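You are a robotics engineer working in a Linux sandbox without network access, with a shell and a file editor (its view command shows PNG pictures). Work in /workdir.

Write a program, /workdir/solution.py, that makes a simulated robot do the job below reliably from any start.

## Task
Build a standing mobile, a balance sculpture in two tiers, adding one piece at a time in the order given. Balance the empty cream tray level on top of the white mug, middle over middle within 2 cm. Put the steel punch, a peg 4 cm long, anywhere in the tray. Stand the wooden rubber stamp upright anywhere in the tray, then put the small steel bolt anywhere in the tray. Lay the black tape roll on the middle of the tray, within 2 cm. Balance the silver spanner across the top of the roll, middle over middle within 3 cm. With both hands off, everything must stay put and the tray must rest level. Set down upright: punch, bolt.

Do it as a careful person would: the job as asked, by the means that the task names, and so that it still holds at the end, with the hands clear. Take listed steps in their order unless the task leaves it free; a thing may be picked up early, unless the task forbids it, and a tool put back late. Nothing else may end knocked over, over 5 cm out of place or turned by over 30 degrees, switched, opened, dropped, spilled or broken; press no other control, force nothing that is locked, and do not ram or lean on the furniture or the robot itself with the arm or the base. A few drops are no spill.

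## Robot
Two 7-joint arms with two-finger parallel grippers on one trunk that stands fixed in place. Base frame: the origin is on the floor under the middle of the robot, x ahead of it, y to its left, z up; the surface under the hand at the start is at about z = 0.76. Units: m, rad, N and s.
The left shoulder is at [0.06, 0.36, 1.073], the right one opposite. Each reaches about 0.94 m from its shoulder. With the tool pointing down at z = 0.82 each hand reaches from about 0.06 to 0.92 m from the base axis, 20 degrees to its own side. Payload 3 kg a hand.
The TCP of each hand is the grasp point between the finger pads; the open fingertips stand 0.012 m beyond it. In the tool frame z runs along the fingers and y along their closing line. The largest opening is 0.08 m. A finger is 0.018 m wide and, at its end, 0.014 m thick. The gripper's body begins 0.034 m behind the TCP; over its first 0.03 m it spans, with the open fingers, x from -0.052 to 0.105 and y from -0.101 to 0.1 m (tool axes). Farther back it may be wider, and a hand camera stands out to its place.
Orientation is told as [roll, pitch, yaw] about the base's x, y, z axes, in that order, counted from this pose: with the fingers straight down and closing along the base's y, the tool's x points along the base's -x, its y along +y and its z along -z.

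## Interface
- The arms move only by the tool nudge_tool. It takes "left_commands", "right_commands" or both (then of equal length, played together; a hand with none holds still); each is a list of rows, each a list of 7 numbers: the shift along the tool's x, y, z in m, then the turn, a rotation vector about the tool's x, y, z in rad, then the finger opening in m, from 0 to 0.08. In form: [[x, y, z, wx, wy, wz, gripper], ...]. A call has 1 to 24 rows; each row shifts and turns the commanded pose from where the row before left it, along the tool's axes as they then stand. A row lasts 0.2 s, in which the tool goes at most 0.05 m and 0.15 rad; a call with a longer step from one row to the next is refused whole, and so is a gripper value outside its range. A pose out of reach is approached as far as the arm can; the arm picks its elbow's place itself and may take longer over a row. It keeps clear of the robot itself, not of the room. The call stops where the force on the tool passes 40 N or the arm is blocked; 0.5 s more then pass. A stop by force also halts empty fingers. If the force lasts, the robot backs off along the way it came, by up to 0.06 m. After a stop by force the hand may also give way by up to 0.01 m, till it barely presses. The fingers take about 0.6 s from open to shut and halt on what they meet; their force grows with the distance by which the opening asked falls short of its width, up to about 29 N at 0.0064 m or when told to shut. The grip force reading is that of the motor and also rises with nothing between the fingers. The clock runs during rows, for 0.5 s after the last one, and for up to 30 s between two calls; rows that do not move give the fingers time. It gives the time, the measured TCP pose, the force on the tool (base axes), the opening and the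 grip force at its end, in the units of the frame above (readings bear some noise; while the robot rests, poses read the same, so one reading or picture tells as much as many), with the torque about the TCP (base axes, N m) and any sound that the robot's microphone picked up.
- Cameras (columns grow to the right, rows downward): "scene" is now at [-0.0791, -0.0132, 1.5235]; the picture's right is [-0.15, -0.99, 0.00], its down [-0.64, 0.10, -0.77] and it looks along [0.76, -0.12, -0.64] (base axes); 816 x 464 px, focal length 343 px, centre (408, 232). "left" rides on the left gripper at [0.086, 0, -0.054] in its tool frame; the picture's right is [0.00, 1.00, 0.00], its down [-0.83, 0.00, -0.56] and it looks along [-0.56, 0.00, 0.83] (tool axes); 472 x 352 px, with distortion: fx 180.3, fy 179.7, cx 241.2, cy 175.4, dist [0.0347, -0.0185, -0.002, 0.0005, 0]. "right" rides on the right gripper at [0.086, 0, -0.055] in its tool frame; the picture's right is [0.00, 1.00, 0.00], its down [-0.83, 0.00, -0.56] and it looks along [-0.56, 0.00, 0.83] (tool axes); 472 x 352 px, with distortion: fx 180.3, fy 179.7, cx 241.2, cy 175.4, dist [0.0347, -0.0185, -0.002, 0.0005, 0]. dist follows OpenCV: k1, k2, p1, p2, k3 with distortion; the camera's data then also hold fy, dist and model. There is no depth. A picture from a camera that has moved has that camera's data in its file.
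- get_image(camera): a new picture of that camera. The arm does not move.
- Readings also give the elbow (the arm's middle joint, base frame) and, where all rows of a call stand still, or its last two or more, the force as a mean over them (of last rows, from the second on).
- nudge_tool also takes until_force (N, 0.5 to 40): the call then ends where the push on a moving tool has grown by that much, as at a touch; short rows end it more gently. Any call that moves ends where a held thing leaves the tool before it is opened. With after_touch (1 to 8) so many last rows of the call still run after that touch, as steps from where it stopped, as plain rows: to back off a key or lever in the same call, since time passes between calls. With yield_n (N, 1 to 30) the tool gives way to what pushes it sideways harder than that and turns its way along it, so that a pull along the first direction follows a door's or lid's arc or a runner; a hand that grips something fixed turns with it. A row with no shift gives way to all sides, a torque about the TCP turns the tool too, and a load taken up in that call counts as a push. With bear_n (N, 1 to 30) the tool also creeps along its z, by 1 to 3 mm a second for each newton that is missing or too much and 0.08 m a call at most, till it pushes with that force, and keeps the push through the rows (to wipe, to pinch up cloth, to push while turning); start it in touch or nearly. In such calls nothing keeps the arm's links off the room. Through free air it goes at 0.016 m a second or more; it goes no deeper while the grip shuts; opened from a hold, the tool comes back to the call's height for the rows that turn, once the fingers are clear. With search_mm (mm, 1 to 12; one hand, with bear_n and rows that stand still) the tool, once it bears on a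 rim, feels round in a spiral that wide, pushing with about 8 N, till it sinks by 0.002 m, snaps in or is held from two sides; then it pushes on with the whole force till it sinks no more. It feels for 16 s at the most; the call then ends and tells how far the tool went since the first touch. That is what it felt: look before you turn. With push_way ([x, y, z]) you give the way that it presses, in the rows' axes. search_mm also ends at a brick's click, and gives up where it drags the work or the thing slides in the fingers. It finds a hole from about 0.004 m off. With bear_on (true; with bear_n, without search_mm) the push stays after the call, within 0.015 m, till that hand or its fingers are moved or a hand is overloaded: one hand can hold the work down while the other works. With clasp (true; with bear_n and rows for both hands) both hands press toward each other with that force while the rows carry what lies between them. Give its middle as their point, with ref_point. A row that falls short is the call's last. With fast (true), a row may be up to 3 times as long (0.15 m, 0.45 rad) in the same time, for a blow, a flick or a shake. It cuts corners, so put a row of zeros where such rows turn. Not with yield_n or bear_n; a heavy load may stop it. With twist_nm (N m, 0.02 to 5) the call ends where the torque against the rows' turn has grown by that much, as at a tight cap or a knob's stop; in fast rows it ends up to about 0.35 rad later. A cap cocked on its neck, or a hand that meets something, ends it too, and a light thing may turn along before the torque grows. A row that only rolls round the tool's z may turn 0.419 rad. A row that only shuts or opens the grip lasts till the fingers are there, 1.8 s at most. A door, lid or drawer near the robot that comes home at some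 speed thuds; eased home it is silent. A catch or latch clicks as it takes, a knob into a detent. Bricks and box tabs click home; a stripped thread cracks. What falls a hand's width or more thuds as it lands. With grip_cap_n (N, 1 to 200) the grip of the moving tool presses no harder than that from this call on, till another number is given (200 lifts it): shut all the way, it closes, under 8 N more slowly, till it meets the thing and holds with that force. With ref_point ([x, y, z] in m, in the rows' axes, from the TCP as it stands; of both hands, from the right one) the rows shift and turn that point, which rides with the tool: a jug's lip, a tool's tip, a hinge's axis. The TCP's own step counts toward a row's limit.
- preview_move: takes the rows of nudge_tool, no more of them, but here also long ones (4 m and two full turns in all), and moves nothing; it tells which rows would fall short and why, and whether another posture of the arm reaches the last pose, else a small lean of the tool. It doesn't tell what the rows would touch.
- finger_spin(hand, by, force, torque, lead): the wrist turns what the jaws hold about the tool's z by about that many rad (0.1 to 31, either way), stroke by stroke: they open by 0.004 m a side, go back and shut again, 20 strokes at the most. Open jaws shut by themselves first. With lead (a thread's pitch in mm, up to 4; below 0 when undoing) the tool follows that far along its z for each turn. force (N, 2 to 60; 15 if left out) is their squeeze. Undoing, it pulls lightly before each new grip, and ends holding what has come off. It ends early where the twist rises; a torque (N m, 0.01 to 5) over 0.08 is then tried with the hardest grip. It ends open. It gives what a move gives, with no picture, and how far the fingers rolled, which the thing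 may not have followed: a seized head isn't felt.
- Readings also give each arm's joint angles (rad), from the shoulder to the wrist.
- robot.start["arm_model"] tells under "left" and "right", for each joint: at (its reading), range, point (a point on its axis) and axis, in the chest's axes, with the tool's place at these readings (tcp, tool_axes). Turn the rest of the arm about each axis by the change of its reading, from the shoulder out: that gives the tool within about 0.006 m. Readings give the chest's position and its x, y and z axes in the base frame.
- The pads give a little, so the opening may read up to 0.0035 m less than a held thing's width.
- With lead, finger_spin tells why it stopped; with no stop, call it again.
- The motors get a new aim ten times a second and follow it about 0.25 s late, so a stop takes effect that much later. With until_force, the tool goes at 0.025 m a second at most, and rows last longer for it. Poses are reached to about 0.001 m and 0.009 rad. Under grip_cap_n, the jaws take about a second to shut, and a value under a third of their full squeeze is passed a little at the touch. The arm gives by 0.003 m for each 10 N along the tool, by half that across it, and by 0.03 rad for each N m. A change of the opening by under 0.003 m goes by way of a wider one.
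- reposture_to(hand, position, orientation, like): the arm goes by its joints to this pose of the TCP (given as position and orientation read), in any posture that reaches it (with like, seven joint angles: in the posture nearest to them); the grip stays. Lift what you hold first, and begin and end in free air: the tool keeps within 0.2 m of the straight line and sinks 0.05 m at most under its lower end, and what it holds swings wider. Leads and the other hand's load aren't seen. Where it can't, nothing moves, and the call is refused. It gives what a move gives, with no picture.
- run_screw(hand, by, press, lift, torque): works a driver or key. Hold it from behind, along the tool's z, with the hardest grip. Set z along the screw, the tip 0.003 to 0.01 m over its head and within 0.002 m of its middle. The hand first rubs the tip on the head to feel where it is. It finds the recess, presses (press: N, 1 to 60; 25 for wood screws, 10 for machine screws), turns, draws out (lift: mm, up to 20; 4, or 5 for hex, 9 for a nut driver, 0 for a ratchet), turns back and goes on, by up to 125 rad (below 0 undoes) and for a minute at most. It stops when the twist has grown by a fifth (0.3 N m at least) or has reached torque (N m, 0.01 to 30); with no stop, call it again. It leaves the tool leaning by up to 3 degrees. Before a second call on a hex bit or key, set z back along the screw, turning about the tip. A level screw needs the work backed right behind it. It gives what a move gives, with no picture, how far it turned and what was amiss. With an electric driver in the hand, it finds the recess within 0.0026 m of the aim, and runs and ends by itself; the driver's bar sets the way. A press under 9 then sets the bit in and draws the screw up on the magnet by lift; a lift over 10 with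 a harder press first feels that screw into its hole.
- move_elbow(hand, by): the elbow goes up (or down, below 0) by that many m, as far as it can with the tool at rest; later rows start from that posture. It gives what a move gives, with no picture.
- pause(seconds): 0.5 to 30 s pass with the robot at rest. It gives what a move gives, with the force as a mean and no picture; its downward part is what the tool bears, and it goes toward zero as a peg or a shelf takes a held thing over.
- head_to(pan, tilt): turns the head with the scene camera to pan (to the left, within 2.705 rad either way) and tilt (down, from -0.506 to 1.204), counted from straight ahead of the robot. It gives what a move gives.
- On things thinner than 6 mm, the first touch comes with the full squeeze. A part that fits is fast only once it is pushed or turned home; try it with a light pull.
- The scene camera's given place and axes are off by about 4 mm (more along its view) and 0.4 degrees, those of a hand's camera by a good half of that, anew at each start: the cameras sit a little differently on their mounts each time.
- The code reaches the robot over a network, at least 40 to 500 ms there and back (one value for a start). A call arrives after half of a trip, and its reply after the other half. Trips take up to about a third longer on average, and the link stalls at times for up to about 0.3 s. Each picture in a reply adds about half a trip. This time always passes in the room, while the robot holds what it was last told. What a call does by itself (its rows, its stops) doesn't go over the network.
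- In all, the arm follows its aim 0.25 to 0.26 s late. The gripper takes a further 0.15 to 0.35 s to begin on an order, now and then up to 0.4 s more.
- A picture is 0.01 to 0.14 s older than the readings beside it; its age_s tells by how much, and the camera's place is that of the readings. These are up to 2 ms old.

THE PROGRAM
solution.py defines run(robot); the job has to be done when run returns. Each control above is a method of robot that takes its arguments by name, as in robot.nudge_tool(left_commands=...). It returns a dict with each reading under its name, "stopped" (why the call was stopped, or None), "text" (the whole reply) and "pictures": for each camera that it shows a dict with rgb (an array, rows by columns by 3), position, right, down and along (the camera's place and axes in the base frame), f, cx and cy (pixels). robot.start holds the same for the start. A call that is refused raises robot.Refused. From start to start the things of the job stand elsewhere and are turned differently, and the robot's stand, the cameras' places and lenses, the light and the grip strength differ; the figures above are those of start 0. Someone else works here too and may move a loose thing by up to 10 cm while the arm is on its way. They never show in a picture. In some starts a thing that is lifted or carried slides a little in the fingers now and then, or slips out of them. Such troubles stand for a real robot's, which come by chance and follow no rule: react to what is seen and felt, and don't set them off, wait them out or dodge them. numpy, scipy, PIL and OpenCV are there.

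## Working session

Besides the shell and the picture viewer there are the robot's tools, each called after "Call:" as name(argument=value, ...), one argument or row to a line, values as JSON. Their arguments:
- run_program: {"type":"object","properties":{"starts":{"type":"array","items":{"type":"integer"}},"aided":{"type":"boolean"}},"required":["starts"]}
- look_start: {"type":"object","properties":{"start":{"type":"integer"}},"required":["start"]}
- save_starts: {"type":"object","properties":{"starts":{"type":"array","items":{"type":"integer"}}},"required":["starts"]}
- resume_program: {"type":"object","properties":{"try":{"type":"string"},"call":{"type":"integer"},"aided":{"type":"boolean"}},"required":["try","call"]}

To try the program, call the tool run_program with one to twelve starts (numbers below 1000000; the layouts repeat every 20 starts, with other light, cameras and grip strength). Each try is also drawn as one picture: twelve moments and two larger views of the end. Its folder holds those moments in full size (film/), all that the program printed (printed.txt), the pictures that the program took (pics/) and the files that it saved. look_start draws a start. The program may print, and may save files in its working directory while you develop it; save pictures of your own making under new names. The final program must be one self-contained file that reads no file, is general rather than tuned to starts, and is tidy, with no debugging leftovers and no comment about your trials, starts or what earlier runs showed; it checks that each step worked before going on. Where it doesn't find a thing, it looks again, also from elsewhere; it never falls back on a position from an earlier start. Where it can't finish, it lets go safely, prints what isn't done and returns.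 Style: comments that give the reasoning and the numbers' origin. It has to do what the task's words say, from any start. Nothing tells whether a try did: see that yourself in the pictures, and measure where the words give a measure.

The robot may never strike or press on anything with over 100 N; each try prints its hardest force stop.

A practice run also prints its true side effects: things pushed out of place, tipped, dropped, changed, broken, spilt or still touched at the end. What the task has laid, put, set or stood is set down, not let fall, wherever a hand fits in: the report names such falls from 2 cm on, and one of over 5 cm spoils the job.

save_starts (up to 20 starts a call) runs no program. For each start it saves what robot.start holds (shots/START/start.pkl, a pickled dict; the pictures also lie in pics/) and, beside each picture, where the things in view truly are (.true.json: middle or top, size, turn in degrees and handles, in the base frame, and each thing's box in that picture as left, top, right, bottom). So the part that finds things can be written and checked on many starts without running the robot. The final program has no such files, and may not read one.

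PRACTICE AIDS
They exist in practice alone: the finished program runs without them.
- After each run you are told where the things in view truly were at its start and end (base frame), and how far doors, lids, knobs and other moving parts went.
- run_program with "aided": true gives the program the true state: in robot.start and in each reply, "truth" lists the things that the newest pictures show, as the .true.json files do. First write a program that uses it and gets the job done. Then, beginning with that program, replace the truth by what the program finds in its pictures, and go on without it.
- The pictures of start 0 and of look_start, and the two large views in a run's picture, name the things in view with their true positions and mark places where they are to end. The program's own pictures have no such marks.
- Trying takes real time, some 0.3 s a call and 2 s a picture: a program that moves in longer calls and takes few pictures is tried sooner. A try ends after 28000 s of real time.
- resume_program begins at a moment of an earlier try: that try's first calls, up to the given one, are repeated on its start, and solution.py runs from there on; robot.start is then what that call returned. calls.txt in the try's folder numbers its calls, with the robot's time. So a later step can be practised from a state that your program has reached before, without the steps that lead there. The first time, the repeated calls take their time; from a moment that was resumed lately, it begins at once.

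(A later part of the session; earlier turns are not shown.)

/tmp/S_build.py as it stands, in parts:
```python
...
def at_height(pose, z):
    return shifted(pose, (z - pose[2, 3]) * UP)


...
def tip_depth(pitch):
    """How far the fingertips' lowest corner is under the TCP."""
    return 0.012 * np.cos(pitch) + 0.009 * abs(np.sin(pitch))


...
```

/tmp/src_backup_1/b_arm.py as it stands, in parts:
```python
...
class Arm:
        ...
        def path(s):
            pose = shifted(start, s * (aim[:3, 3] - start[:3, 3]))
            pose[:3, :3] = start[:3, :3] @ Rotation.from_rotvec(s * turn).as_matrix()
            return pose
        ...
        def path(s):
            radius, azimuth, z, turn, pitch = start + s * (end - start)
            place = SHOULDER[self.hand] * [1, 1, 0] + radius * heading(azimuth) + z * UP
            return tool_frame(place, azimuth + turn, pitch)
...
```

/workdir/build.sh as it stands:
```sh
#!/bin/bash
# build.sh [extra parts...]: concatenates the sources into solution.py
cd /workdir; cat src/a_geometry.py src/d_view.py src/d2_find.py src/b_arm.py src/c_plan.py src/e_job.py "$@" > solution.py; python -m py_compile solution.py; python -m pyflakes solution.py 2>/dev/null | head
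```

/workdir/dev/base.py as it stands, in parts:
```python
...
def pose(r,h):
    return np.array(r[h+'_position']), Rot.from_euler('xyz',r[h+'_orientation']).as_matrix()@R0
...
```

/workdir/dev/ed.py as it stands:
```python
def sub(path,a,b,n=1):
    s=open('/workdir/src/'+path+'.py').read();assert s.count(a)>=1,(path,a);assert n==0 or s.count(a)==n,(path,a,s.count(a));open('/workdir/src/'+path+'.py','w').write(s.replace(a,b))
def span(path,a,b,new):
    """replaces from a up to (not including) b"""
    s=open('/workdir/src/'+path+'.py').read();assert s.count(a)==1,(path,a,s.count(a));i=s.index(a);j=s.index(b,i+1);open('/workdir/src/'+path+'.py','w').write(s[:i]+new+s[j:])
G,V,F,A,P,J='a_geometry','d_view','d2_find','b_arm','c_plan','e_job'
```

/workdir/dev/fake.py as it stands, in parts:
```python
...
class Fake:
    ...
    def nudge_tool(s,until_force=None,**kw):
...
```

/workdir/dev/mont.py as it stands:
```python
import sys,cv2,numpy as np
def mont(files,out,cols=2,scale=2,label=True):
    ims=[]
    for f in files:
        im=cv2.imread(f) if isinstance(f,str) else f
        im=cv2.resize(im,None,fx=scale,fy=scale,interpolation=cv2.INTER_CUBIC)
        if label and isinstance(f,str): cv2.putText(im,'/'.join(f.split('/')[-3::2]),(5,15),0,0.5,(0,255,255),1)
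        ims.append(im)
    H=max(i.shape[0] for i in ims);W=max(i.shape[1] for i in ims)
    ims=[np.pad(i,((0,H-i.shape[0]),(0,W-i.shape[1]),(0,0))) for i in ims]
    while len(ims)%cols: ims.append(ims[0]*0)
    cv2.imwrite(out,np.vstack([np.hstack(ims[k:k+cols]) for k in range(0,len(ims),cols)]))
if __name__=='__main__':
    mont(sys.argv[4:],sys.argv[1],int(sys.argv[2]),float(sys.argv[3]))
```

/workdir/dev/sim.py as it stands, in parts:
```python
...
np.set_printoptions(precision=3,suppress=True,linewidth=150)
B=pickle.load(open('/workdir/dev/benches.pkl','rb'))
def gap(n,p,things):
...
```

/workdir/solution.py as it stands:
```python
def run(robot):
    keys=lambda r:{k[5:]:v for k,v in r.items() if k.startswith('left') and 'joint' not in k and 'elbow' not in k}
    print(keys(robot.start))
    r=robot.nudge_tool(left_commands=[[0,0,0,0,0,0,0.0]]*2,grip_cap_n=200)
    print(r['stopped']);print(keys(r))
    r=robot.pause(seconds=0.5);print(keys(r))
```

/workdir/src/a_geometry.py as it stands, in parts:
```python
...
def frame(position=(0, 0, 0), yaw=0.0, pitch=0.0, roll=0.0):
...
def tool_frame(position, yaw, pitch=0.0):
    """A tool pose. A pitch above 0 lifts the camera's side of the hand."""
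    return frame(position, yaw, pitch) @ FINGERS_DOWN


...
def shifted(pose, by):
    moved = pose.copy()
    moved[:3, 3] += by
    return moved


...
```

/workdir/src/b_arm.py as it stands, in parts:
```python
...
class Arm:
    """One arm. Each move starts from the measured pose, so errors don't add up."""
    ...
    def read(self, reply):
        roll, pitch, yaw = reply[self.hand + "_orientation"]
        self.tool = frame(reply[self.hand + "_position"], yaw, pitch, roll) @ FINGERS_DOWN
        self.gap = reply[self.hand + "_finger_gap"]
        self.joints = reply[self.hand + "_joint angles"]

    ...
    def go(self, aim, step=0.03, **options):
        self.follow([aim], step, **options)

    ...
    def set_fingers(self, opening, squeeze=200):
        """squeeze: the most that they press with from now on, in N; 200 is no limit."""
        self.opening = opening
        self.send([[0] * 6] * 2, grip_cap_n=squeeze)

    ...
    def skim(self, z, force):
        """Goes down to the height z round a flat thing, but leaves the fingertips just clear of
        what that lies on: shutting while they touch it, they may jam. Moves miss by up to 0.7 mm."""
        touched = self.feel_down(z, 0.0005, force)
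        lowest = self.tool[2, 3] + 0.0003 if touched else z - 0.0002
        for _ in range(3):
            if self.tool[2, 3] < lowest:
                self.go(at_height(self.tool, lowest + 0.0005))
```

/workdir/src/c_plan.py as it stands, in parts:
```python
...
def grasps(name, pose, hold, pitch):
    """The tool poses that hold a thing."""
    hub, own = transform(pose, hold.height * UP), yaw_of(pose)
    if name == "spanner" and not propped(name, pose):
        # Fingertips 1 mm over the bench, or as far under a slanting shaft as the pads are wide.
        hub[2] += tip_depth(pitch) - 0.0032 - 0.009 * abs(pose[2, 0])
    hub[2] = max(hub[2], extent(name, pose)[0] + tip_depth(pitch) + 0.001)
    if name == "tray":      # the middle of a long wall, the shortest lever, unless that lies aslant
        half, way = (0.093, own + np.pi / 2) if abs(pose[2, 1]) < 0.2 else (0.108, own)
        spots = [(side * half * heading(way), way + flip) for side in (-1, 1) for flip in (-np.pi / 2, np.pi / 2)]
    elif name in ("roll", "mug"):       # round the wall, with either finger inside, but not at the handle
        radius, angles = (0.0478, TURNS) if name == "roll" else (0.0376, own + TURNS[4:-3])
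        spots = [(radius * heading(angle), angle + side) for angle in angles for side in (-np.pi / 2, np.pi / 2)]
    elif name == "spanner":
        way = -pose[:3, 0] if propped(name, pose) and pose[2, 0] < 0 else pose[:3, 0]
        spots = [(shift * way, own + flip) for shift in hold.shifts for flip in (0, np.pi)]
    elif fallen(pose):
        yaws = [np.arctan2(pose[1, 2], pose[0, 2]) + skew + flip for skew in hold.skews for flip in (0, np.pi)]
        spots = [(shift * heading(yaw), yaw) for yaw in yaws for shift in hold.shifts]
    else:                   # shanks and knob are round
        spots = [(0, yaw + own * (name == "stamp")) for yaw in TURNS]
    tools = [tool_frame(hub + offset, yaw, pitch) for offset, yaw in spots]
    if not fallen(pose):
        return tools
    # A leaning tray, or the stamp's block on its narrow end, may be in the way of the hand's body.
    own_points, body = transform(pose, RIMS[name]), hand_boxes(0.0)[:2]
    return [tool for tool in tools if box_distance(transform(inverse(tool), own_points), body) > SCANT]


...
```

```bash
cd /workdir; cat src/a_geometry.py src/d_view.py src/d2_find.py src/b_arm.py > solution.py; cat >> solution.py <<'EOF'
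def run(robot):
    import pickle
    rng=np.random.default_rng(1)
    arm=Arm.__new__(Arm);arm.robot,arm.hand,arm.load,arm.opening=robot,'left',None,0.036;arm.read(robot.start)
    home=tool_frame((0.554,0.382,0.773),-np.pi/2);rows=[]
    for k in range(360):
        mode=k%2
        aim=shifted(home,(rng.uniform(-0.0015,0.0015),rng.uniform(-0.002,0.002),rng.uniform(-0.0003,0.0018)))
        arm.opening=0.036
        try: arm.go(aim,0.01)
        except Blocked as b: print('go',b);continue
        z=arm.tool[2,3];before=arm.tool.copy()
        r=robot.nudge_tool(left_commands=[[0,0,0,0,0,0,0.0]]*2,grip_cap_n=(200,7)[mode]);g1=r['left_finger_gap']
        if mode and not r['stopped']:
            r=robot.nudge_tool(left_commands=[[0,0,0,0,0,0,0.0]]*2,grip_cap_n=200)
        arm.read(r);rows.append((mode,z,bool(r['stopped']),g1,arm.gap,r['left_ft_force'][2],r['left_grip_force']))
        if r['stopped']: print(k,mode,'z %.4f -> %.4f'%(z,arm.tool[2,3]),'gap',g1,arm.gap,r['left_ft_force'],r['left_moment'],r['left_grip_force'])
        arm.set_fingers(0.036)
    R=np.array(rows,float);pickle.dump(R,open('rows.pkl','wb'))
    for m in (0,1): q=R[R[:,0]==m];print(m,len(q),'stops',q[:,2].sum(),'gap',q[:,3].mean().round(4),q[:,4].mean().round(4),'grip',q[:,6].mean().round(1),'Fz max',q[:,5].max())
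EOF
```

```text
(no output)
```

Call:
resume_program(
  try="runs/036_start194",
  call=210,
)

```text
start 194: the program ran to its end; ended at 2569 s after 1257 calls; force stops 2, the hardest at 40 N; side effects: none; picture: runs/038_start194/film.png
truly, at the start (base frame, m): sample tray middle [0.543, -0.473, 0.772], turned 90.0 degrees; mug middle [0.591, -0.223, 0.807], turned 173.0 degrees; spare punch middle [0.494, -0.075, 0.78], turned -120.0 degrees; sample tray top [0.543, -0.473, 0.764], turned 90.0 degrees; rubber stamp middle [0.554, -0.047, 0.795], turned -78.0 degrees; cover bolt middle [0.619, 0.146, 0.773], turned 12.0 degrees; duct tape middle [0.717, 0.056, 0.784], turned 180.0 degrees; spanner middle [0.554, 0.382, 0.764], turned 90.0 degrees; mouse shell middle [0.909, 0.308, 0.782], turned 62.0 degrees; mouse shell middle [0.84, -0.411, 0.774], turned -17.0 degrees
truly, at the end (base frame, m): sample tray middle [0.612, -0.226, 0.867], turned 90.0 degrees; mug middle [0.591, -0.223, 0.807], turned 173.0 degrees; spare punch middle [0.532, -0.227, 0.879], turned 76.0 degrees; rubber stamp middle [0.692, -0.222, 0.894], turned -90.0 degrees; cover bolt middle [0.546, -0.172, 0.872], turned -17.0 degrees; duct tape middle [0.611, -0.227, 0.883], turned 178.0 degrees; spanner middle [0.551, 0.382, 0.764], turned 91.0 degrees; scorched mouse shell middle [0.78, 0.65, 0.774], turned 62.0 degrees; mouse shell middle [0.909, 0.308, 0.782], turned 62.0 degrees; mouse shell middle [0.961, 0.394, 0.774], turned 91.0 degrees; mouse shell middle [0.968, 0.389, 0.793], turned 107.0 degrees
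go the left hand was stopped in row 4 (left hand): the force on the tool passed its limit at 40 N (the readings are from after the stop); the commanded pose is now the measured one
0 180 stops 0.0 gap 0.0126 0.0126 grip 35.0 Fz max 3.5
1 179 stops 0.0 gap 0.0132 0.0126 grip 35.0 Fz max 3.8
```

```bash
cd /workdir; cat src/a_geometry.py src/d_view.py src/d2_find.py src/b_arm.py > solution.py; cat >> solution.py <<'EOF'
def run(robot):
    import pickle
    rng=np.random.default_rng(2)
    arm=Arm.__new__(Arm);arm.robot,arm.hand,arm.load,arm.opening=robot,'left',None,0.036;arm.read(robot.start)
    home=tool_frame((0.552,0.382,0.772),-np.pi/2);rows=[]
    for k in range(420):
        aim=shifted(home,(rng.uniform(-0.0015,0.0015),rng.uniform(-0.002,0.002),rng.uniform(0.0,0.0032)))
        aim=aim@frame(pitch=rng.uniform(-0.005,0.005),roll=rng.uniform(-0.005,0.005))
        arm.opening=0.036
        try: arm.go(aim,0.01)
        except Blocked as b: print(k,'go to %.1f'%(1000*(aim[2,3]-0.772)));continue
        z=1000*(arm.tool[2,3]-0.772)
        r=robot.nudge_tool(left_commands=[[0,0,0,0,0,0,0.0],[0,0,0,0,0,0,0.036]]*8,grip_cap_n=200)
        arm.read(r);rows.append((z,bool(r['stopped'])))
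        if r['stopped']: print(k,r['stopped'][:18],'tip %.1f -> %.1f'%(z,1000*(arm.tool[2,3]-0.772)),'gap',arm.gap,r['left_ft_force'],r['left_moment'],r['left_orientation']);arm.set_fingers(0.036)
    R=np.array(rows,float)
    for a,b in ((-1,0.5),(0.5,1),(1,1.5),(1.5,2),(2,2.5),(2.5,5)): q=R[(R[:,0]>=a)&(R[:,0]<b)];print(a,b,len(q),'stops',q[:,1].sum())
EOF
```

```text
(no output)
```

Call:
resume_program(
  try="runs/036_start194",
  call=210,
)

```text
start 194: the program ran to its end; ended at 5357 s after 873 calls; force stops 34, the hardest at 40 N; side effects: none; picture: runs/039_start194/film.png
truly, at the start (base frame, m): sample tray middle [0.543, -0.473, 0.772], turned 90.0 degrees; mug middle [0.591, -0.223, 0.807], turned 173.0 degrees; spare punch middle [0.494, -0.075, 0.78], turned -120.0 degrees; sample tray top [0.543, -0.473, 0.764], turned 90.0 degrees; rubber stamp middle [0.554, -0.047, 0.795], turned -78.0 degrees; cover bolt middle [0.619, 0.146, 0.773], turned 12.0 degrees; duct tape middle [0.717, 0.056, 0.784], turned 180.0 degrees; spanner middle [0.554, 0.382, 0.764], turned 90.0 degrees; mouse shell middle [0.909, 0.308, 0.782], turned 62.0 degrees; mouse shell middle [0.84, -0.411, 0.774], turned -17.0 degrees
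truly, at the end (base frame, m): sample tray middle [0.612, -0.226, 0.867], turned 90.0 degrees; mug middle [0.591, -0.223, 0.807], turned 173.0 degrees; spare punch middle [0.532, -0.227, 0.879], turned 76.0 degrees; rubber stamp middle [0.692, -0.222, 0.894], turned -90.0 degrees; cover bolt middle [0.546, -0.172, 0.872], turned -17.0 degrees; duct tape middle [0.611, -0.227, 0.883], turned 178.0 degrees; spanner middle [0.551, 0.418, 0.764], turned 90.0 degrees; scorched mouse shell middle [0.78, 0.65, 0.774], turned 62.0 degrees; mouse shell middle [0.909, 0.308, 0.782], turned 62.0 degrees; mouse shell middle [0.961, 0.394, 0.774], turned 91.0 degrees; mouse shell middle [0.968, 0.389, 0.793], turned 107.0 degrees
32 stopped in row 8 ( tip 0.6 -> 0.3 gap 0.0337 [0.3, 0.0, -0.3] [0.01, -0.01, -0.01] [0.0, -0.002, -1.569]
182 stopped in row 4 ( tip 0.3 -> 0.3 gap 0.0185 [-0.1, -1.1, 1.0] [-0.01, -0.02, -0.03] [-0.004, 0.0, -1.574]
210 stopped in row 10  tip 0.6 -> 0.3 gap 0.0231 [-0.2, 0.7, -0.3] [0.02, 0.04, -0.04] [0.0, 0.0, -1.572]
212 stopped in row 6 ( tip 0.7 -> 0.4 gap 0.0231 [-0.3, 0.4, 0.3] [-0.04, 0.02, 0.04] [-0.002, 0.0, -1.569]
216 stopped in row 1 ( tip 0.6 -> 1.0 gap 0.0324 [0.2, 0.5, -0.5] [0.0, -0.02, -0.01] [0.002, 0.003, -1.567]
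234 stopped in row 4 ( tip 0.4 -> 0.4 gap 0.0362 [0.3, 0.5, 0.1] [0.02, 0.02, -0.03] [0.002, 0.0, -1.573]
237 stopped in row 6 ( tip 0.4 -> 0.3 gap 0.0313 [-0.1, -0.2, 2.2] [-0.04, 0.13, -0.01] [0.001, 0.0, -1.573]
239 stopped in row 2 ( tip 0.3 -> 0.4 gap 0.0332 [0.4, -0.2, -0.7] [0.0, 0.01, 0.01] [-0.002, -0.005, -1.567]
253 stopped in row 4 ( tip 0.3 -> 0.4 gap 0.0364 [-0.6, -0.6, 0.4] [-0.03, -0.05, 0.01] [-0.002, 0.0, -1.567]
263 stopped in row 3 ( tip 0.3 -> 0.4 gap 0.0312 [-0.1, 0.0, -0.5] [0.02, 0.05, 0.04] [0.002, -0.005, -1.572]
273 stopped in row 2 ( tip 0.5 -> 0.5 gap 0.0303 [0.3, -0.2, 0.5] [-0.01, 0.01, 0.02] [0.0, -0.01, -1.572]
301 stopped in row 12  tip 0.5 -> 0.5 gap 0.0352 [-0.8, -0.5, 0.4] [0.01, 0.01, -0.01] [0.0, -0.007, -1.572]
303 stopped in row 7 ( tip 0.4 -> 0.2 gap 0.0279 [-1.9, -0.2, 1.2] [0.03, -0.01, 0.03] [-0.002, 0.0, -1.576]
308 stopped in row 2 ( tip 0.4 -> 0.2 gap 0.0362 [-0.8, 0.1, 1.6] [-0.02, 0.02, -0.01] [-0.004, 0.0, -1.573]
311 stopped in row 1 ( tip 0.4 -> 0.3 gap 0.0122 [0.1, -0.8, 0.7] [0.07, -0.03, -0.03] [0.0, -0.004, -1.572]
324 stopped in row 16  tip 0.6 -> 0.2 gap 0.0362 [-0.7, -0.9, -0.5] [0.0, -0.03, -0.03] [0.002, 0.0, -1.567]
334 stopped in row 5 ( tip 0.4 -> 0.4 gap 0.0121 [-0.6, -0.4, 1.4] [-0.01, 0.0, 0.06] [0.0, -0.009, -1.569]
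339 stopped in row 1 ( tip 0.2 -> 1.0 gap 0.0154 [0.5, 0.2, 0.7] [-0.03, 0.01, 0.0] [0.004, 0.0, -1.569]
340 stopped in row 16  tip 0.3 -> 0.5 gap 0.0359 [-0.9, 0.1, 0.0] [0.0, 0.01, 0.02] [-0.004, -0.002, -1.569]
369 stopped in row 1 ( tip 0.4 -> 1.6 gap 0.0284 [0.0, 0.0, 0.4] [0.0, 0.05, -0.02] [0.003, 0.002, -1.578]
382 stopped in row 4 ( tip 0.3 -> 0.5 gap 0.036 [-0.4, 0.1, 1.8] [-0.02, -0.06, 0.0] [-0.005, 0.0, -1.569]
395 stopped in row 3 ( tip 0.5 -> 2.6 gap 0.0151 [0.9, -0.6, 0.9] [0.02, 0.04, -0.02] [0.005, 0.002, -1.572]
-1 0.5 67 stops 25.0
0.5 1 64 stops 8.0
1 1.5 78 stops 0.0
1.5 2 56 stops 0.0
2 2.5 78 stops 0.0
2.5 5 77 stops 0.0
```

```bash
cd /workdir/dev; cat > /tmp/e4.py <<'EOF'
import sys; sys.path.insert(0,'/workdir/dev')
from ed import *
sub(P,'''        # Fingertips 1 mm over the bench, or as far under a slanting shaft as the pads are wide.
        hub[2] += tip_depth(pitch) - 0.0032 - 0.009 * abs(pose[2, 0])''',
'''        # Fingertips 1.7 mm over the bench, or as far under a slanting shaft as the pads are wide.
        hub[2] += tip_depth(pitch) - 0.0025 - 0.009 * abs(pose[2, 0])''')
sub(A,'''        """Goes down to the height z round a flat thing, but leaves the fingertips just clear of
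        what that lies on: shutting while they touch it, they may jam. Moves miss by up to 0.7 mm."""''',
'''        """Goes down to the height z round a flat thing, and makes up for a move that ends too low:
        fingertips that shut within 1 mm of the bench may catch on it. Moves miss by up to 0.7 mm."""''')
sub(A,'''lowest = self.tool[2, 3] + 0.0003 if touched else z - 0.0002''','''lowest = self.tool[2, 3] + 0.0005 if touched else z - 0.0002''')
sub(A,'''at_height(self.tool, lowest + 0.0005)''','''at_height(self.tool, lowest + 0.0003)''')
EOF
python /tmp/e4.py; cd ..; ./build.sh; awk 'length>120' solution.py; wc -l solution.py; grep -n -i "trial\|debug\|start [0-9]\|truth\|open(\|pickle\|TODO\|earlier run" solution.py; grep -n "print(" solution.py; cp -r src /tmp/src_backup_11; python - <<'EOF'
import ast,re
s=open('/workdir/solution.py').read();t=ast.parse(s)
names=[n.name for n in ast.walk(t) if isinstance(n,(ast.FunctionDef,ast.ClassDef))]+[x.id for n in t.body if isinstance(n,ast.Assign) for tg in n.targets for x in ast.walk(tg) if isinstance(x,ast.Name)]
print('unused:',[n for n in set(names) if len(re.findall(r'\b'+n+r'\b',s))<2])
import collections;print('defined twice:',[n for n,c in collections.Counter(n.name for n in t.body if isinstance(n,(ast.FunctionDef,ast.ClassDef))).items() if c>1])
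EOF
```

```text
2268 solution.py
1178:            print(f"The {self.hand} arm keeps its posture: {refusal}")
2237:                print(f"Stuck: {impasse}.")
2241:                print(f"Looking again: {trouble}.")
2265:        print(f"Stopped by {error!r}.")
2268:    print(f"Not done: {', '.join(left)}." if left else "The mobile stands.")
unused: []
defined twice: []
```

```bash
cd /workdir && ls && wc -l solution.py && cp solution.py /tmp/sol_check.py && ./build.sh && cmp solution.py /tmp/sol_check.py && python -m py_compile solution.py && echo same
```

```text
__pycache__
build.sh
dev
pics
runs
shots
solution.py
src
start0
view
2268 solution.py
same
```

Call:
run_program(
  starts=[200,201,202,203,204,205,206,207,208,209,210,211],
)

```text
start 200: the program ran to its end; ended at 498 s after 261 calls; force stops 0; side effects: none; picture: runs/040_start200/film.png
truly, at the start (base frame, m): sample tray middle [0.605, -0.278, 0.772], turned 90.0 degrees; mug middle [0.655, 0.006, 0.807], turned 63.0 degrees; spare punch middle [0.61, 0.329, 0.78], turned 40.0 degrees; sample tray top [0.605, -0.278, 0.764], turned 90.0 degrees; rubber stamp middle [0.635, 0.277, 0.795], turned 139.0 degrees; cover bolt middle [0.553, -0.096, 0.773], turned 37.0 degrees; duct tape middle [0.833, 0.154, 0.784], turned -178.0 degrees; spanner middle [0.503, 0.381, 0.764], turned 90.0 degrees; mouse shell middle [0.84, -0.411, 0.774], turned -17.0 degrees
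truly, at the end (base frame, m): sample tray middle [0.648, -0.011, 0.867], turned 60.0 degrees; spare punch middle [0.578, 0.03, 0.879], turned -36.0 degrees; rubber stamp middle [0.719, -0.053, 0.894], turned -120.0 degrees; cover bolt middle [0.623, 0.066, 0.872], turned 22.0 degrees; duct tape middle [0.648, -0.012, 0.883], turned -120.0 degrees; spanner middle [0.647, -0.009, 0.909], turned 61.0 degrees
The mobile stands.

start 201: the program ran to its end; ended at 617 s after 326 calls; force stops 0; side effects: none; picture: runs/040_start201/film.png
truly, at the start (base frame, m): sample tray middle [0.573, -0.336, 0.772], turned 90.0 degrees; mug middle [0.644, -0.097, 0.807], turned 68.0 degrees; spare punch middle [0.63, 0.27, 0.78], turned 92.0 degrees; sample tray top [0.573, -0.336, 0.764], turned 90.0 degrees; rubber stamp middle [0.58, 0.318, 0.795], turned 179.0 degrees; cover bolt middle [0.714, 0.076, 0.773], turned 6.0 degrees; duct tape middle [0.787, 0.186, 0.784], turned -173.0 degrees; spanner middle [0.66, 0.458, 0.764], turned 90.0 degrees
truly, at the end (base frame, m): sample tray middle [0.638, -0.115, 0.867], turned 74.0 degrees; mug middle [0.644, -0.097, 0.807], turned 68.0 degrees; spare punch middle [0.559, -0.092, 0.879], turned 87.0 degrees; rubber stamp middle [0.716, -0.137, 0.894], turned 74.0 degrees; cover bolt middle [0.596, -0.046, 0.872], turned -79.0 degrees; duct tape middle [0.639, -0.114, 0.883], turned 120.0 degrees; spanner middle [0.639, -0.11, 0.909], turned 76.0 degrees
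Looking again: the punch has slid in the fingers.
Looking again: the stamp slipped out of the hand.
Looking again: the roll slipped out of the hand.
Looking again: the spanner slipped out of the hand.
Looking again: the spanner isn't where it was.
The mobile stands.

start 202: the program ran to its end; ended at 436 s after 224 calls; force stops 0; side effects: none; picture: runs/040_start202/film.png
truly, at the start (base frame, m): sample tray middle [0.537, -0.407, 0.772], turned 90.0 degrees; mug middle [0.603, -0.02, 0.807], turned -69.0 degrees; spare punch middle [0.556, 0.187, 0.78], turned 13.0 degrees; sample tray top [0.537, -0.407, 0.764], turned 90.0 degrees; rubber stamp middle [0.548, 0.322, 0.795], turned 174.0 degrees; cover bolt middle [0.515, -0.143, 0.773], turned -22.0 degrees; duct tape middle [0.833, 0.205, 0.784], turned 90.0 degrees; spanner middle [0.591, 0.441, 0.764], turned 90.0 degrees
truly, at the end (base frame, m): sample tray middle [0.599, -0.002, 0.867], turned 75.0 degrees; spare punch middle [0.52, 0.018, 0.879], turned 88.0 degrees; rubber stamp middle [0.675, -0.024, 0.894], turned -105.0 degrees; cover bolt middle [0.525, -0.04, 0.872], turned -36.0 degrees; duct tape middle [0.599, -0.002, 0.883], turned 47.0 degrees; spanner middle [0.598, 0.0, 0.909], turned 76.0 degrees; sponge middle [0.58, -0.9, 0.776]; degreaser spray trigger middle [0.585, -1.06, 0.94], turned to -0.0 degrees (shut 0.0, open 20.0)
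truly, parts that move: tally counter key slides from 0 (shut) to 7 (open) mm: -0 at the start, -0 to -0 on the way, -0 at the end; degreaser spray trigger turns from 0 (shut) to 20 (open) degrees: -0 at the start, -0 to -0 on the way, -0 at the end
The mobile stands.

start 203: the program ran to its end; ended at 570 s after 226 calls; force stops 0; side effects: none; picture: runs/040_start203/film.png
truly, at the start (base frame, m): sample tray middle [0.536, -0.456, 0.772], turned 90.0 degrees; mug middle [0.478, -0.153, 0.807], turned -130.0 degrees; spare punch middle [0.467, 0.028, 0.78], turned 96.0 degrees; sample tray top [0.536, -0.456, 0.764], turned 90.0 degrees; rubber stamp middle [0.621, 0.119, 0.795], turned 159.0 degrees; cover bolt middle [0.451, 0.181, 0.773], turned 160.0 degrees; duct tape middle [0.76, 0.094, 0.784], turned 0.0 degrees; spanner middle [0.531, 0.158, 0.764], turned 90.0 degrees; mouse shell middle [0.79, -0.361, 0.774], turned -17.0 degrees
truly, at the end (base frame, m): sample tray middle [0.492, -0.142, 0.867], turned 60.0 degrees; spare punch middle [0.56, -0.181, 0.879], turned 110.0 degrees; sample tray top [0.492, -0.142, 0.859], turned 60.0 degrees; rubber stamp middle [0.419, -0.101, 0.894], turned -120.0 degrees; duct tape middle [0.49, -0.141, 0.883], turned 30.0 degrees; spanner middle [0.49, -0.14, 0.909], turned 61.0 degrees; sponge middle [0.53, -0.9, 0.776]; degreaser spray trigger middle [0.536, -1.06, 0.94], turned to -0.0 degrees (shut 0.0, open 20.0); degreaser spray middle [0.53, -1.03, 0.872], turned 100.0 degrees
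truly, parts that move: tally counter key slides from 0 (shut) to 7 (open) mm: -0 at the start, -0 to -0 on the way, -0 at the end; tally counter zeroing knob turns from 0 (shut) to 36000 (open) degrees: 0 at the start, 0 to 0 on the way, 0 at the end; degreaser spray trigger turns from 0 (shut) to 20 (open) degrees: -0 at the start, -0 to -0 on the way, -0 at the end
The mobile stands.

start 204: the program ran to its end; ended at 701 s after 382 calls; force stops 0; side effects: none; picture: runs/040_start204/film.png
truly, at the start (base frame, m): sample tray middle [0.51, -0.358, 0.772], turned 90.0 degrees; mug middle [0.487, 0.121, 0.807], turned -171.0 degrees; spare punch middle [0.408, 0.255, 0.78], turned 2.0 degrees; sample tray top [0.51, -0.358, 0.764], turned 90.0 degrees; rubber stamp middle [0.411, 0.345, 0.795], turned -30.0 degrees; cover bolt middle [0.422, 0.027, 0.773], turned -166.0 degrees; duct tape middle [0.741, 0.137, 0.784], turned 96.0 degrees; spanner middle [0.595, 0.488, 0.764], turned 90.0 degrees; mouse shell middle [0.79, -0.311, 0.774], turned -17.0 degrees; button insert middle [0.901, -0.176, 0.768], turned -2.0 degrees; button insert middle [0.896, -0.253, 0.798], turned 172.0 degrees; button insert middle [0.906, -0.204, 0.78], turned 133.0 degrees; button insert middle [0.912, -0.172, 0.771], turned -179.0 degrees; button insert middle [0.898, -0.238, 0.773], turned -106.0 degrees; button insert middle [0.909, -0.208, 0.775], turned 56.0 degrees; button insert middle [0.909, -0.236, 0.771], turned -37.0 degrees
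truly, at the end (base frame, m): sample tray middle [0.504, 0.125, 0.867], turned -135.0 degrees; spare punch middle [0.448, 0.181, 0.879], turned 120.0 degrees; rubber stamp middle [0.562, 0.063, 0.894], turned -137.0 degrees; cover bolt middle [0.501, 0.206, 0.872], turned 163.0 degrees; duct tape middle [0.505, 0.121, 0.883], turned 168.0 degrees; spanner middle [0.505, 0.124, 0.909], turned 46.0 degrees; degreaser spray trigger middle [0.536, -1.01, 0.94], turned to -0.0 degrees (shut 0.0, open 20.0); sponge middle [0.53, -0.85, 0.776]; degreaser spray middle [0.53, -0.98, 0.872], turned 100.0 degrees
truly, parts that move: tally counter key slides from 0 (shut) to 7 (open) mm: -0 at the start, -0 to -0 on the way, -0 at the end; tally counter zeroing knob turns from 0 (shut) to 36000 (open) degrees: 0 at the start, 0 to 0 on the way, 0 at the end; degreaser spray trigger turns from 0 (shut) to 20 (open) degrees: -0 at the start, -0 to -0 on the way, -0 at the end
Looking again: the punch has slid in the fingers.
Looking again: the punch slipped out of the hand.
Looking again: the punch slipped out of the hand.
The mobile stands.

start 205: the program ran to its end; ended at 455 s after 220 calls; force stops 0; side effects: none; picture: runs/040_start205/film.png
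truly, at the start (base frame, m): sample tray middle [0.601, -0.386, 0.772], turned 90.0 degrees; mug middle [0.597, 0.027, 0.807], turned 35.0 degrees; spare punch middle [0.462, 0.237, 0.78], turned -173.0 degrees; sample tray top [0.601, -0.386, 0.764], turned 90.0 degrees; rubber stamp middle [0.595, 0.257, 0.795], turned 165.0 degrees; cover bolt middle [0.482, 0.288, 0.773], turned -93.0 degrees; duct tape middle [0.713, 0.167, 0.784], turned -1.0 degrees; spanner middle [0.547, 0.382, 0.764], turned 90.0 degrees; mouse shell middle [0.909, 0.358, 0.782], turned 62.0 degrees
truly, at the end (base frame, m): sample tray middle [0.58, 0.017, 0.867], turned 75.0 degrees; spare punch middle [0.503, 0.04, 0.879], turned -114.0 degrees; rubber stamp middle [0.658, -0.003, 0.894], turned -105.0 degrees; cover bolt middle [0.509, -0.021, 0.872], turned -77.0 degrees; duct tape middle [0.58, 0.018, 0.883], turned -47.0 degrees; spanner middle [0.579, 0.021, 0.909], turned 76.0 degrees; sponge middle [0.58, -0.9, 0.776]; degreaser spray trigger middle [0.586, -1.06, 0.94], turned to -0.0 degrees (shut 0.0, open 20.0)
truly, parts that move: tally counter key slides from 0 (shut) to 7 (open) mm: -0 at the start, -0 to -0 on the way, -0 at the end; degreaser spray trigger turns from 0 (shut) to 20 (open) degrees: -0 at the start, -0 to -0 on the way, -0 at the end
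Looking again: the bolt slipped out of the hand.
The mobile stands.

start 206: the program ran to its end; ended at 601 s after 265 calls; force stops 0; side effects: none; picture: runs/040_start206/film.png
truly, at the start (base frame, m): sample tray middle [0.644, -0.313, 0.772], turned 90.0 degrees; mug middle [0.564, -0.078, 0.807], turned -155.0 degrees; spare punch middle [0.46, 0.247, 0.78], turned 27.0 degrees; sample tray top [0.644, -0.313, 0.764], turned 90.0 degrees; rubber stamp middle [0.519, 0.065, 0.795], turned 82.0 degrees; cover bolt middle [0.457, -0.048, 0.773], turned -59.0 degrees; duct tape middle [0.725, 0.171, 0.784], turned 93.0 degrees; spanner middle [0.56, 0.352, 0.764], turned 90.0 degrees; mouse shell middle [0.84, -0.311, 0.774], turned -17.0 degrees; button insert middle [0.946, -0.253, 0.798], turned 172.0 degrees; button insert middle [0.948, -0.238, 0.773], turned -106.0 degrees; button insert middle [0.955, -0.205, 0.78], turned 133.0 degrees; button insert middle [0.951, -0.176, 0.768], turned -2.0 degrees; button insert middle [0.958, -0.274, 0.787], turned -24.0 degrees; button insert middle [0.959, -0.209, 0.775], turned 56.0 degrees; button insert middle [0.95, -0.276, 0.769], turned 54.0 degrees
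truly, at the end (base frame, m): sample tray middle [0.58, -0.071, 0.867], turned 75.0 degrees; spare punch middle [0.657, -0.092, 0.879], turned 26.0 degrees; rubber stamp middle [0.501, -0.048, 0.894], turned 74.0 degrees; cover bolt middle [0.653, -0.032, 0.872], turned -74.0 degrees; duct tape middle [0.583, -0.071, 0.883], turned 90.0 degrees; spanner middle [0.582, -0.07, 0.909], turned 76.0 degrees; degreaser spray trigger middle [0.585, -1.01, 0.94], turned to -0.0 degrees (shut 0.0, open 20.0); sponge middle [0.58, -0.85, 0.776]; degreaser spray middle [0.58, -0.98, 0.872], turned 100.0 degrees
truly, parts that move: tally counter key slides from 0 (shut) to 7 (open) mm: -0 at the start, -0 to -0 on the way, -0 at the end; degreaser spray trigger turns from 0 (shut) to 20 (open) degrees: -0 at the start, -0 to -0 on the way, -0 at the end
Looking again: the stamp slipped out of the hand.
The mobile stands.

start 207: the program ran to its end; ended at 809 s after 423 calls; force stops 0; side effects: none; picture: runs/040_start207/film.png
truly, at the start (base frame, m): sample tray middle [0.529, -0.411, 0.772], turned 90.0 degrees; mug middle [0.66, -0.178, 0.807], turned 121.0 degrees; spare punch middle [0.607, 0.171, 0.78], turned 98.0 degrees; sample tray top [0.529, -0.411, 0.764], turned 90.0 degrees; rubber stamp middle [0.672, 0.256, 0.795], turned -38.0 degrees; cover bolt middle [0.576, -0.023, 0.773], turned 147.0 degrees; duct tape middle [0.887, 0.23, 0.786], turned 89.0 degrees; spanner middle [0.511, 0.421, 0.764], turned 90.0 degrees; mouse shell middle [0.84, -0.311, 0.774], turned -17.0 degrees
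truly, at the end (base frame, m): sample tray middle [0.669, -0.194, 0.867], turned 90.0 degrees; mug middle [0.66, -0.178, 0.807], turned 121.0 degrees; rubber stamp middle [0.585, -0.193, 0.894], turned -91.0 degrees; duct tape middle [0.67, -0.192, 0.883], turned 105.0 degrees; spanner middle [0.669, -0.192, 0.909], turned 90.0 degrees; degreaser spray trigger middle [0.586, -1.01, 0.94], turned to -0.0 degrees (shut 0.0, open 20.0); sponge middle [0.58, -0.85, 0.776]; degreaser spray middle [0.58, -0.98, 0.872], turned 100.0 degrees
truly, parts that move: tally counter key slides from 0 (shut) to 7 (open) mm: -0 at the start, -0 to -0 on the way, -0 at the end; degreaser spray trigger turns from 0 (shut) to 20 (open) degrees: -0 at the start, -0 to -0 on the way, -0 at the end
Looking again: the punch has slid in the fingers.
Looking again: the punch slipped out of the hand.
Looking again: the punch slipped out of the hand.
Looking again: the stamp slipped out of the hand.
Looking again: the stamp slipped out of the hand.
Looking again: the bolt slipped out of the hand.
The mobile stands.

start 208: the program ran to its end; ended at 524 s after 240 calls; force stops 0; side effects: none; picture: runs/040_start208/film.png
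truly, at the start (base frame, m): sample tray middle [0.592, -0.466, 0.772], turned 90.0 degrees; mug middle [0.656, -0.307, 0.807], turned -9.0 degrees; spare punch middle [0.585, 0.134, 0.78], turned -86.0 degrees; sample tray top [0.592, -0.466, 0.764], turned 90.0 degrees; rubber stamp middle [0.586, 0.04, 0.795], turned -116.0 degrees; cover bolt middle [0.546, -0.036, 0.773], turned 40.0 degrees; duct tape middle [0.78, 0.089, 0.784], turned -179.0 degrees; spanner middle [0.622, 0.441, 0.764], turned 90.0 degrees; mouse shell middle [0.909, 0.308, 0.782], turned 62.0 degrees; mouse shell middle [0.84, -0.411, 0.774], turned -17.0 degrees
truly, at the end (base frame, m): sample tray middle [0.64, -0.303, 0.867], turned 90.0 degrees; mug middle [0.656, -0.307, 0.807], turned -9.0 degrees; spare punch middle [0.56, -0.303, 0.879], turned 139.0 degrees; rubber stamp middle [0.721, -0.306, 0.894], turned -90.0 degrees; cover bolt middle [0.58, -0.249, 0.872], turned 41.0 degrees; duct tape middle [0.641, -0.306, 0.883], turned -164.0 degrees; spanner middle [0.639, -0.307, 0.909], turned 91.0 degrees
truly, parts that move: tally counter zeroing knob turns from 0 (shut) to 36000 (open) degrees: 0 at the start, 0 to 0 on the way, 0 at the end; tally counter key slides from 0 (shut) to 7 (open) mm: -0 at the start, -0 to -0 on the way, -0 at the end
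The mobile stands.

start 209: the program ran to its end; ended at 409 s after 197 calls; force stops 0; side effects: none; picture: runs/040_start209/film.png
truly, at the start (base frame, m): sample tray middle [0.586, -0.465, 0.772], turned 90.0 degrees; mug middle [0.534, -0.044, 0.807], turned 152.0 degrees; spare punch middle [0.66, 0.141, 0.78], turned -104.0 degrees; sample tray top [0.586, -0.465, 0.764], turned 90.0 degrees; rubber stamp middle [0.558, 0.169, 0.795], turned 78.0 degrees; cover bolt middle [0.592, 0.083, 0.773], turned 152.0 degrees; duct tape middle [0.859, 0.14, 0.784], turned -95.0 degrees; spanner middle [0.479, 0.314, 0.764], turned 90.0 degrees; mouse shell middle [0.84, -0.361, 0.774], turned -17.0 degrees; button insert middle [0.946, -0.303, 0.798], turned 172.0 degrees; button insert middle [0.949, -0.309, 0.792], turned 161.0 degrees; button insert middle [0.958, -0.324, 0.787], turned -24.0 degrees; button insert middle [0.948, -0.288, 0.773], turned -106.0 degrees; button insert middle [0.956, -0.254, 0.78], turned 133.0 degrees; button insert middle [0.95, -0.326, 0.769], turned 54.0 degrees; counting dish middle [0.83, -0.56, 0.781], turned 90.0 degrees
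truly, at the end (base frame, m): sample tray middle [0.551, -0.054, 0.867], turned 60.0 degrees; spare punch middle [0.481, -0.014, 0.879], turned -165.0 degrees; rubber stamp middle [0.623, -0.094, 0.894], turned 58.0 degrees; cover bolt middle [0.471, -0.073, 0.872], turned -133.0 degrees; duct tape middle [0.553, -0.053, 0.883], turned -168.0 degrees; spanner middle [0.552, -0.051, 0.909], turned 61.0 degrees; sponge middle [0.58, -0.9, 0.776]; degreaser spray trigger middle [0.586, -1.06, 0.94], turned to -0.0 degrees (shut 0.0, open 20.0)
truly, parts that move: tally counter key slides from 0 (shut) to 7 (open) mm: -0 at the start, -0 to -0 on the way, -0 at the end; tally counter zeroing knob turns from 0 (shut) to 36000 (open) degrees: 0 at the start, 0 to 0 on the way, 0 at the end; degreaser spray trigger turns from 0 (shut) to 20 (open) degrees: -0 at the start, -0 to -0 on the way, -0 at the end
The mobile stands.

start 210: the program ran to its end; ended at 1183 s after 405 calls; force stops 0; side effects: none; picture: runs/040_start210/film.png
truly, at the start (base frame, m): sample tray middle [0.626, -0.38, 0.772], turned 90.0 degrees; mug middle [0.706, -0.161, 0.807], turned -83.0 degrees; spare punch middle [0.606, -0.098, 0.78], turned 136.0 degrees; sample tray top [0.626, -0.38, 0.764], turned 90.0 degrees; rubber stamp middle [0.673, 0.2, 0.795], turned 16.0 degrees; cover bolt middle [0.513, 0.089, 0.773], turned 52.0 degrees; duct tape middle [0.808, 0.093, 0.784], turned -93.0 degrees; spanner middle [0.703, 0.063, 0.764], turned 90.0 degrees; mouse shell middle [0.959, 0.308, 0.782], turned 62.0 degrees; mouse shell middle [0.89, -0.411, 0.774], turned -17.0 degrees
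truly, at the end (base frame, m): sample tray middle [0.705, -0.143, 0.867], turned 44.0 degrees; mug middle [0.706, -0.161, 0.807], turned -83.0 degrees; rubber stamp middle [0.647, -0.084, 0.894], turned 44.0 degrees; duct tape middle [0.705, -0.145, 0.883], turned -31.0 degrees; spanner middle [0.707, -0.144, 0.909], turned 45.0 degrees
Looking again: the spanner isn't where it was.
Looking again: the spanner slipped out of the hand.
The mobile stands.

start 211: the program ran to its end; ended at 469 s after 242 calls; force stops 0; side effects: none; picture: runs/040_start211/film.png
truly, at the start (base frame, m): sample tray middle [0.559, -0.3, 0.772], turned 90.0 degrees; mug middle [0.576, -0.109, 0.807], turned 77.0 degrees; spare punch middle [0.52, 0.372, 0.78], turned 20.0 degrees; sample tray top [0.559, -0.3, 0.764], turned 90.0 degrees; rubber stamp middle [0.465, 0.336, 0.795], turned -6.0 degrees; cover bolt middle [0.447, 0.073, 0.773], turned -69.0 degrees; duct tape middle [0.795, -0.012, 0.784], turned -4.0 degrees; spanner middle [0.665, 0.165, 0.764], turned 90.0 degrees; mouse shell middle [0.84, -0.361, 0.774], turned -17.0 degrees
truly, at the end (base frame, m): sample tray middle [0.575, -0.128, 0.867], turned 60.0 degrees; spare punch middle [0.506, -0.088, 0.879], turned 66.0 degrees; rubber stamp middle [0.646, -0.169, 0.894], turned -120.0 degrees; cover bolt middle [0.551, -0.049, 0.872], turned -145.0 degrees; duct tape middle [0.575, -0.127, 0.883], turned -79.0 degrees; spanner middle [0.575, -0.127, 0.909], turned 60.0 degrees; sponge middle [0.58, -0.9, 0.776]
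truly, parts that move: tally counter key slides from 0 (shut) to 7 (open) mm: -0 at the start, -0 to -0 on the way, -0 at the end; tally counter zeroing knob turns from 0 (shut) to 36000 (open) degrees: 0 at the start, 0 to 0 on the way, 0 at the end
The mobile stands.
```

```bash
cd /workdir/dev && cat fin.py && python fin.py 040 203,207,210; ls ../runs/040_start207 ../runs/040_start207/pics | tail -20
```

```text
"""fin.py RUNPREFIX [starts]: the last hand pictures of each try"""
import sys,glob,os,cv2
from mont import mont
ims=[]
for d in sorted(glob.glob('/workdir/runs/%s_start*'%sys.argv[1])):
    if len(sys.argv)>2 and d.split('start')[-1] not in sys.argv[2].split(','): continue
    ps=[p for p in sorted(glob.glob(d+'/pics/*.png')) if 'scene' not in p]
    for p in ps[-int(os.environ.get('N',1)):]:
        im=cv2.imread(p);cv2.putText(im,d.split('_')[-1]+' '+os.path.basename(p),(5,15),0,0.5,(0,255,255),1);ims.append(im)
mont(ims,'/workdir/view/m.png',int(os.environ.get('C',3)),float(os.environ.get('K',1.2)))
440_right.json
440_right.png
445_right.json
445_right.png
451_right.json
451_right.png
454_right.json
454_right.png
456_right.json
456_right.png
458_right.json
458_right.png
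464_right.json
464_right.png
467_right.json
467_right.png
469_right.json
469_right.png
471_scene.json
471_scene.png
```

View /workdir/view/m.png

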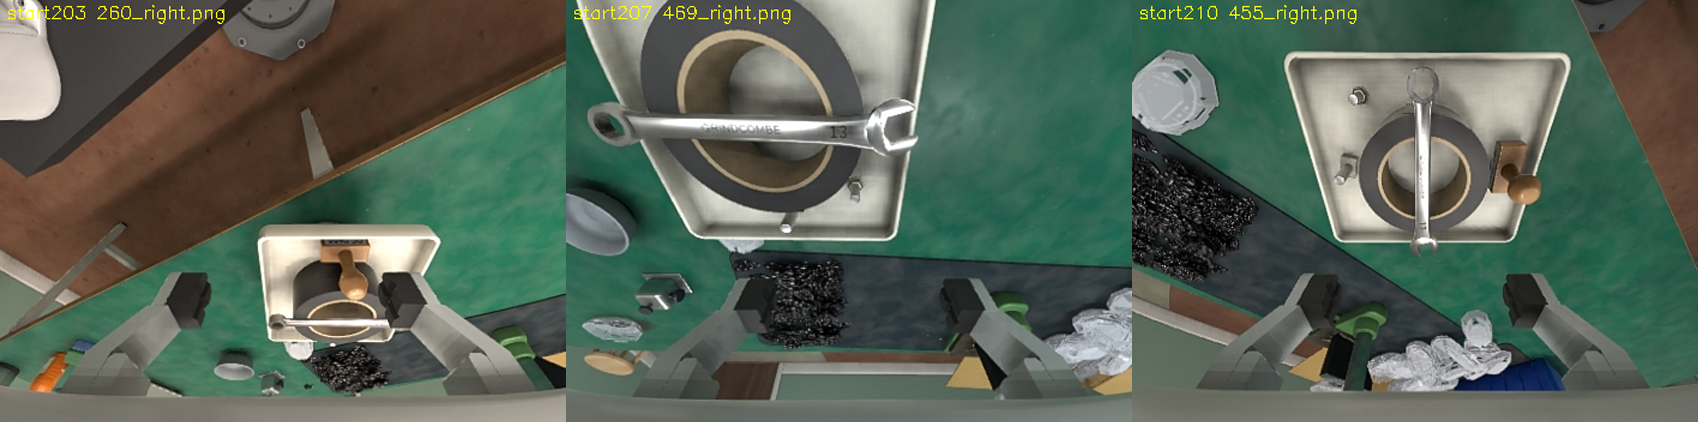

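```bash
cd /workdir/dev && N=6 C=3 python fin.py 040 203
```

```text
(no output)
```

View /workdir/view/m.png

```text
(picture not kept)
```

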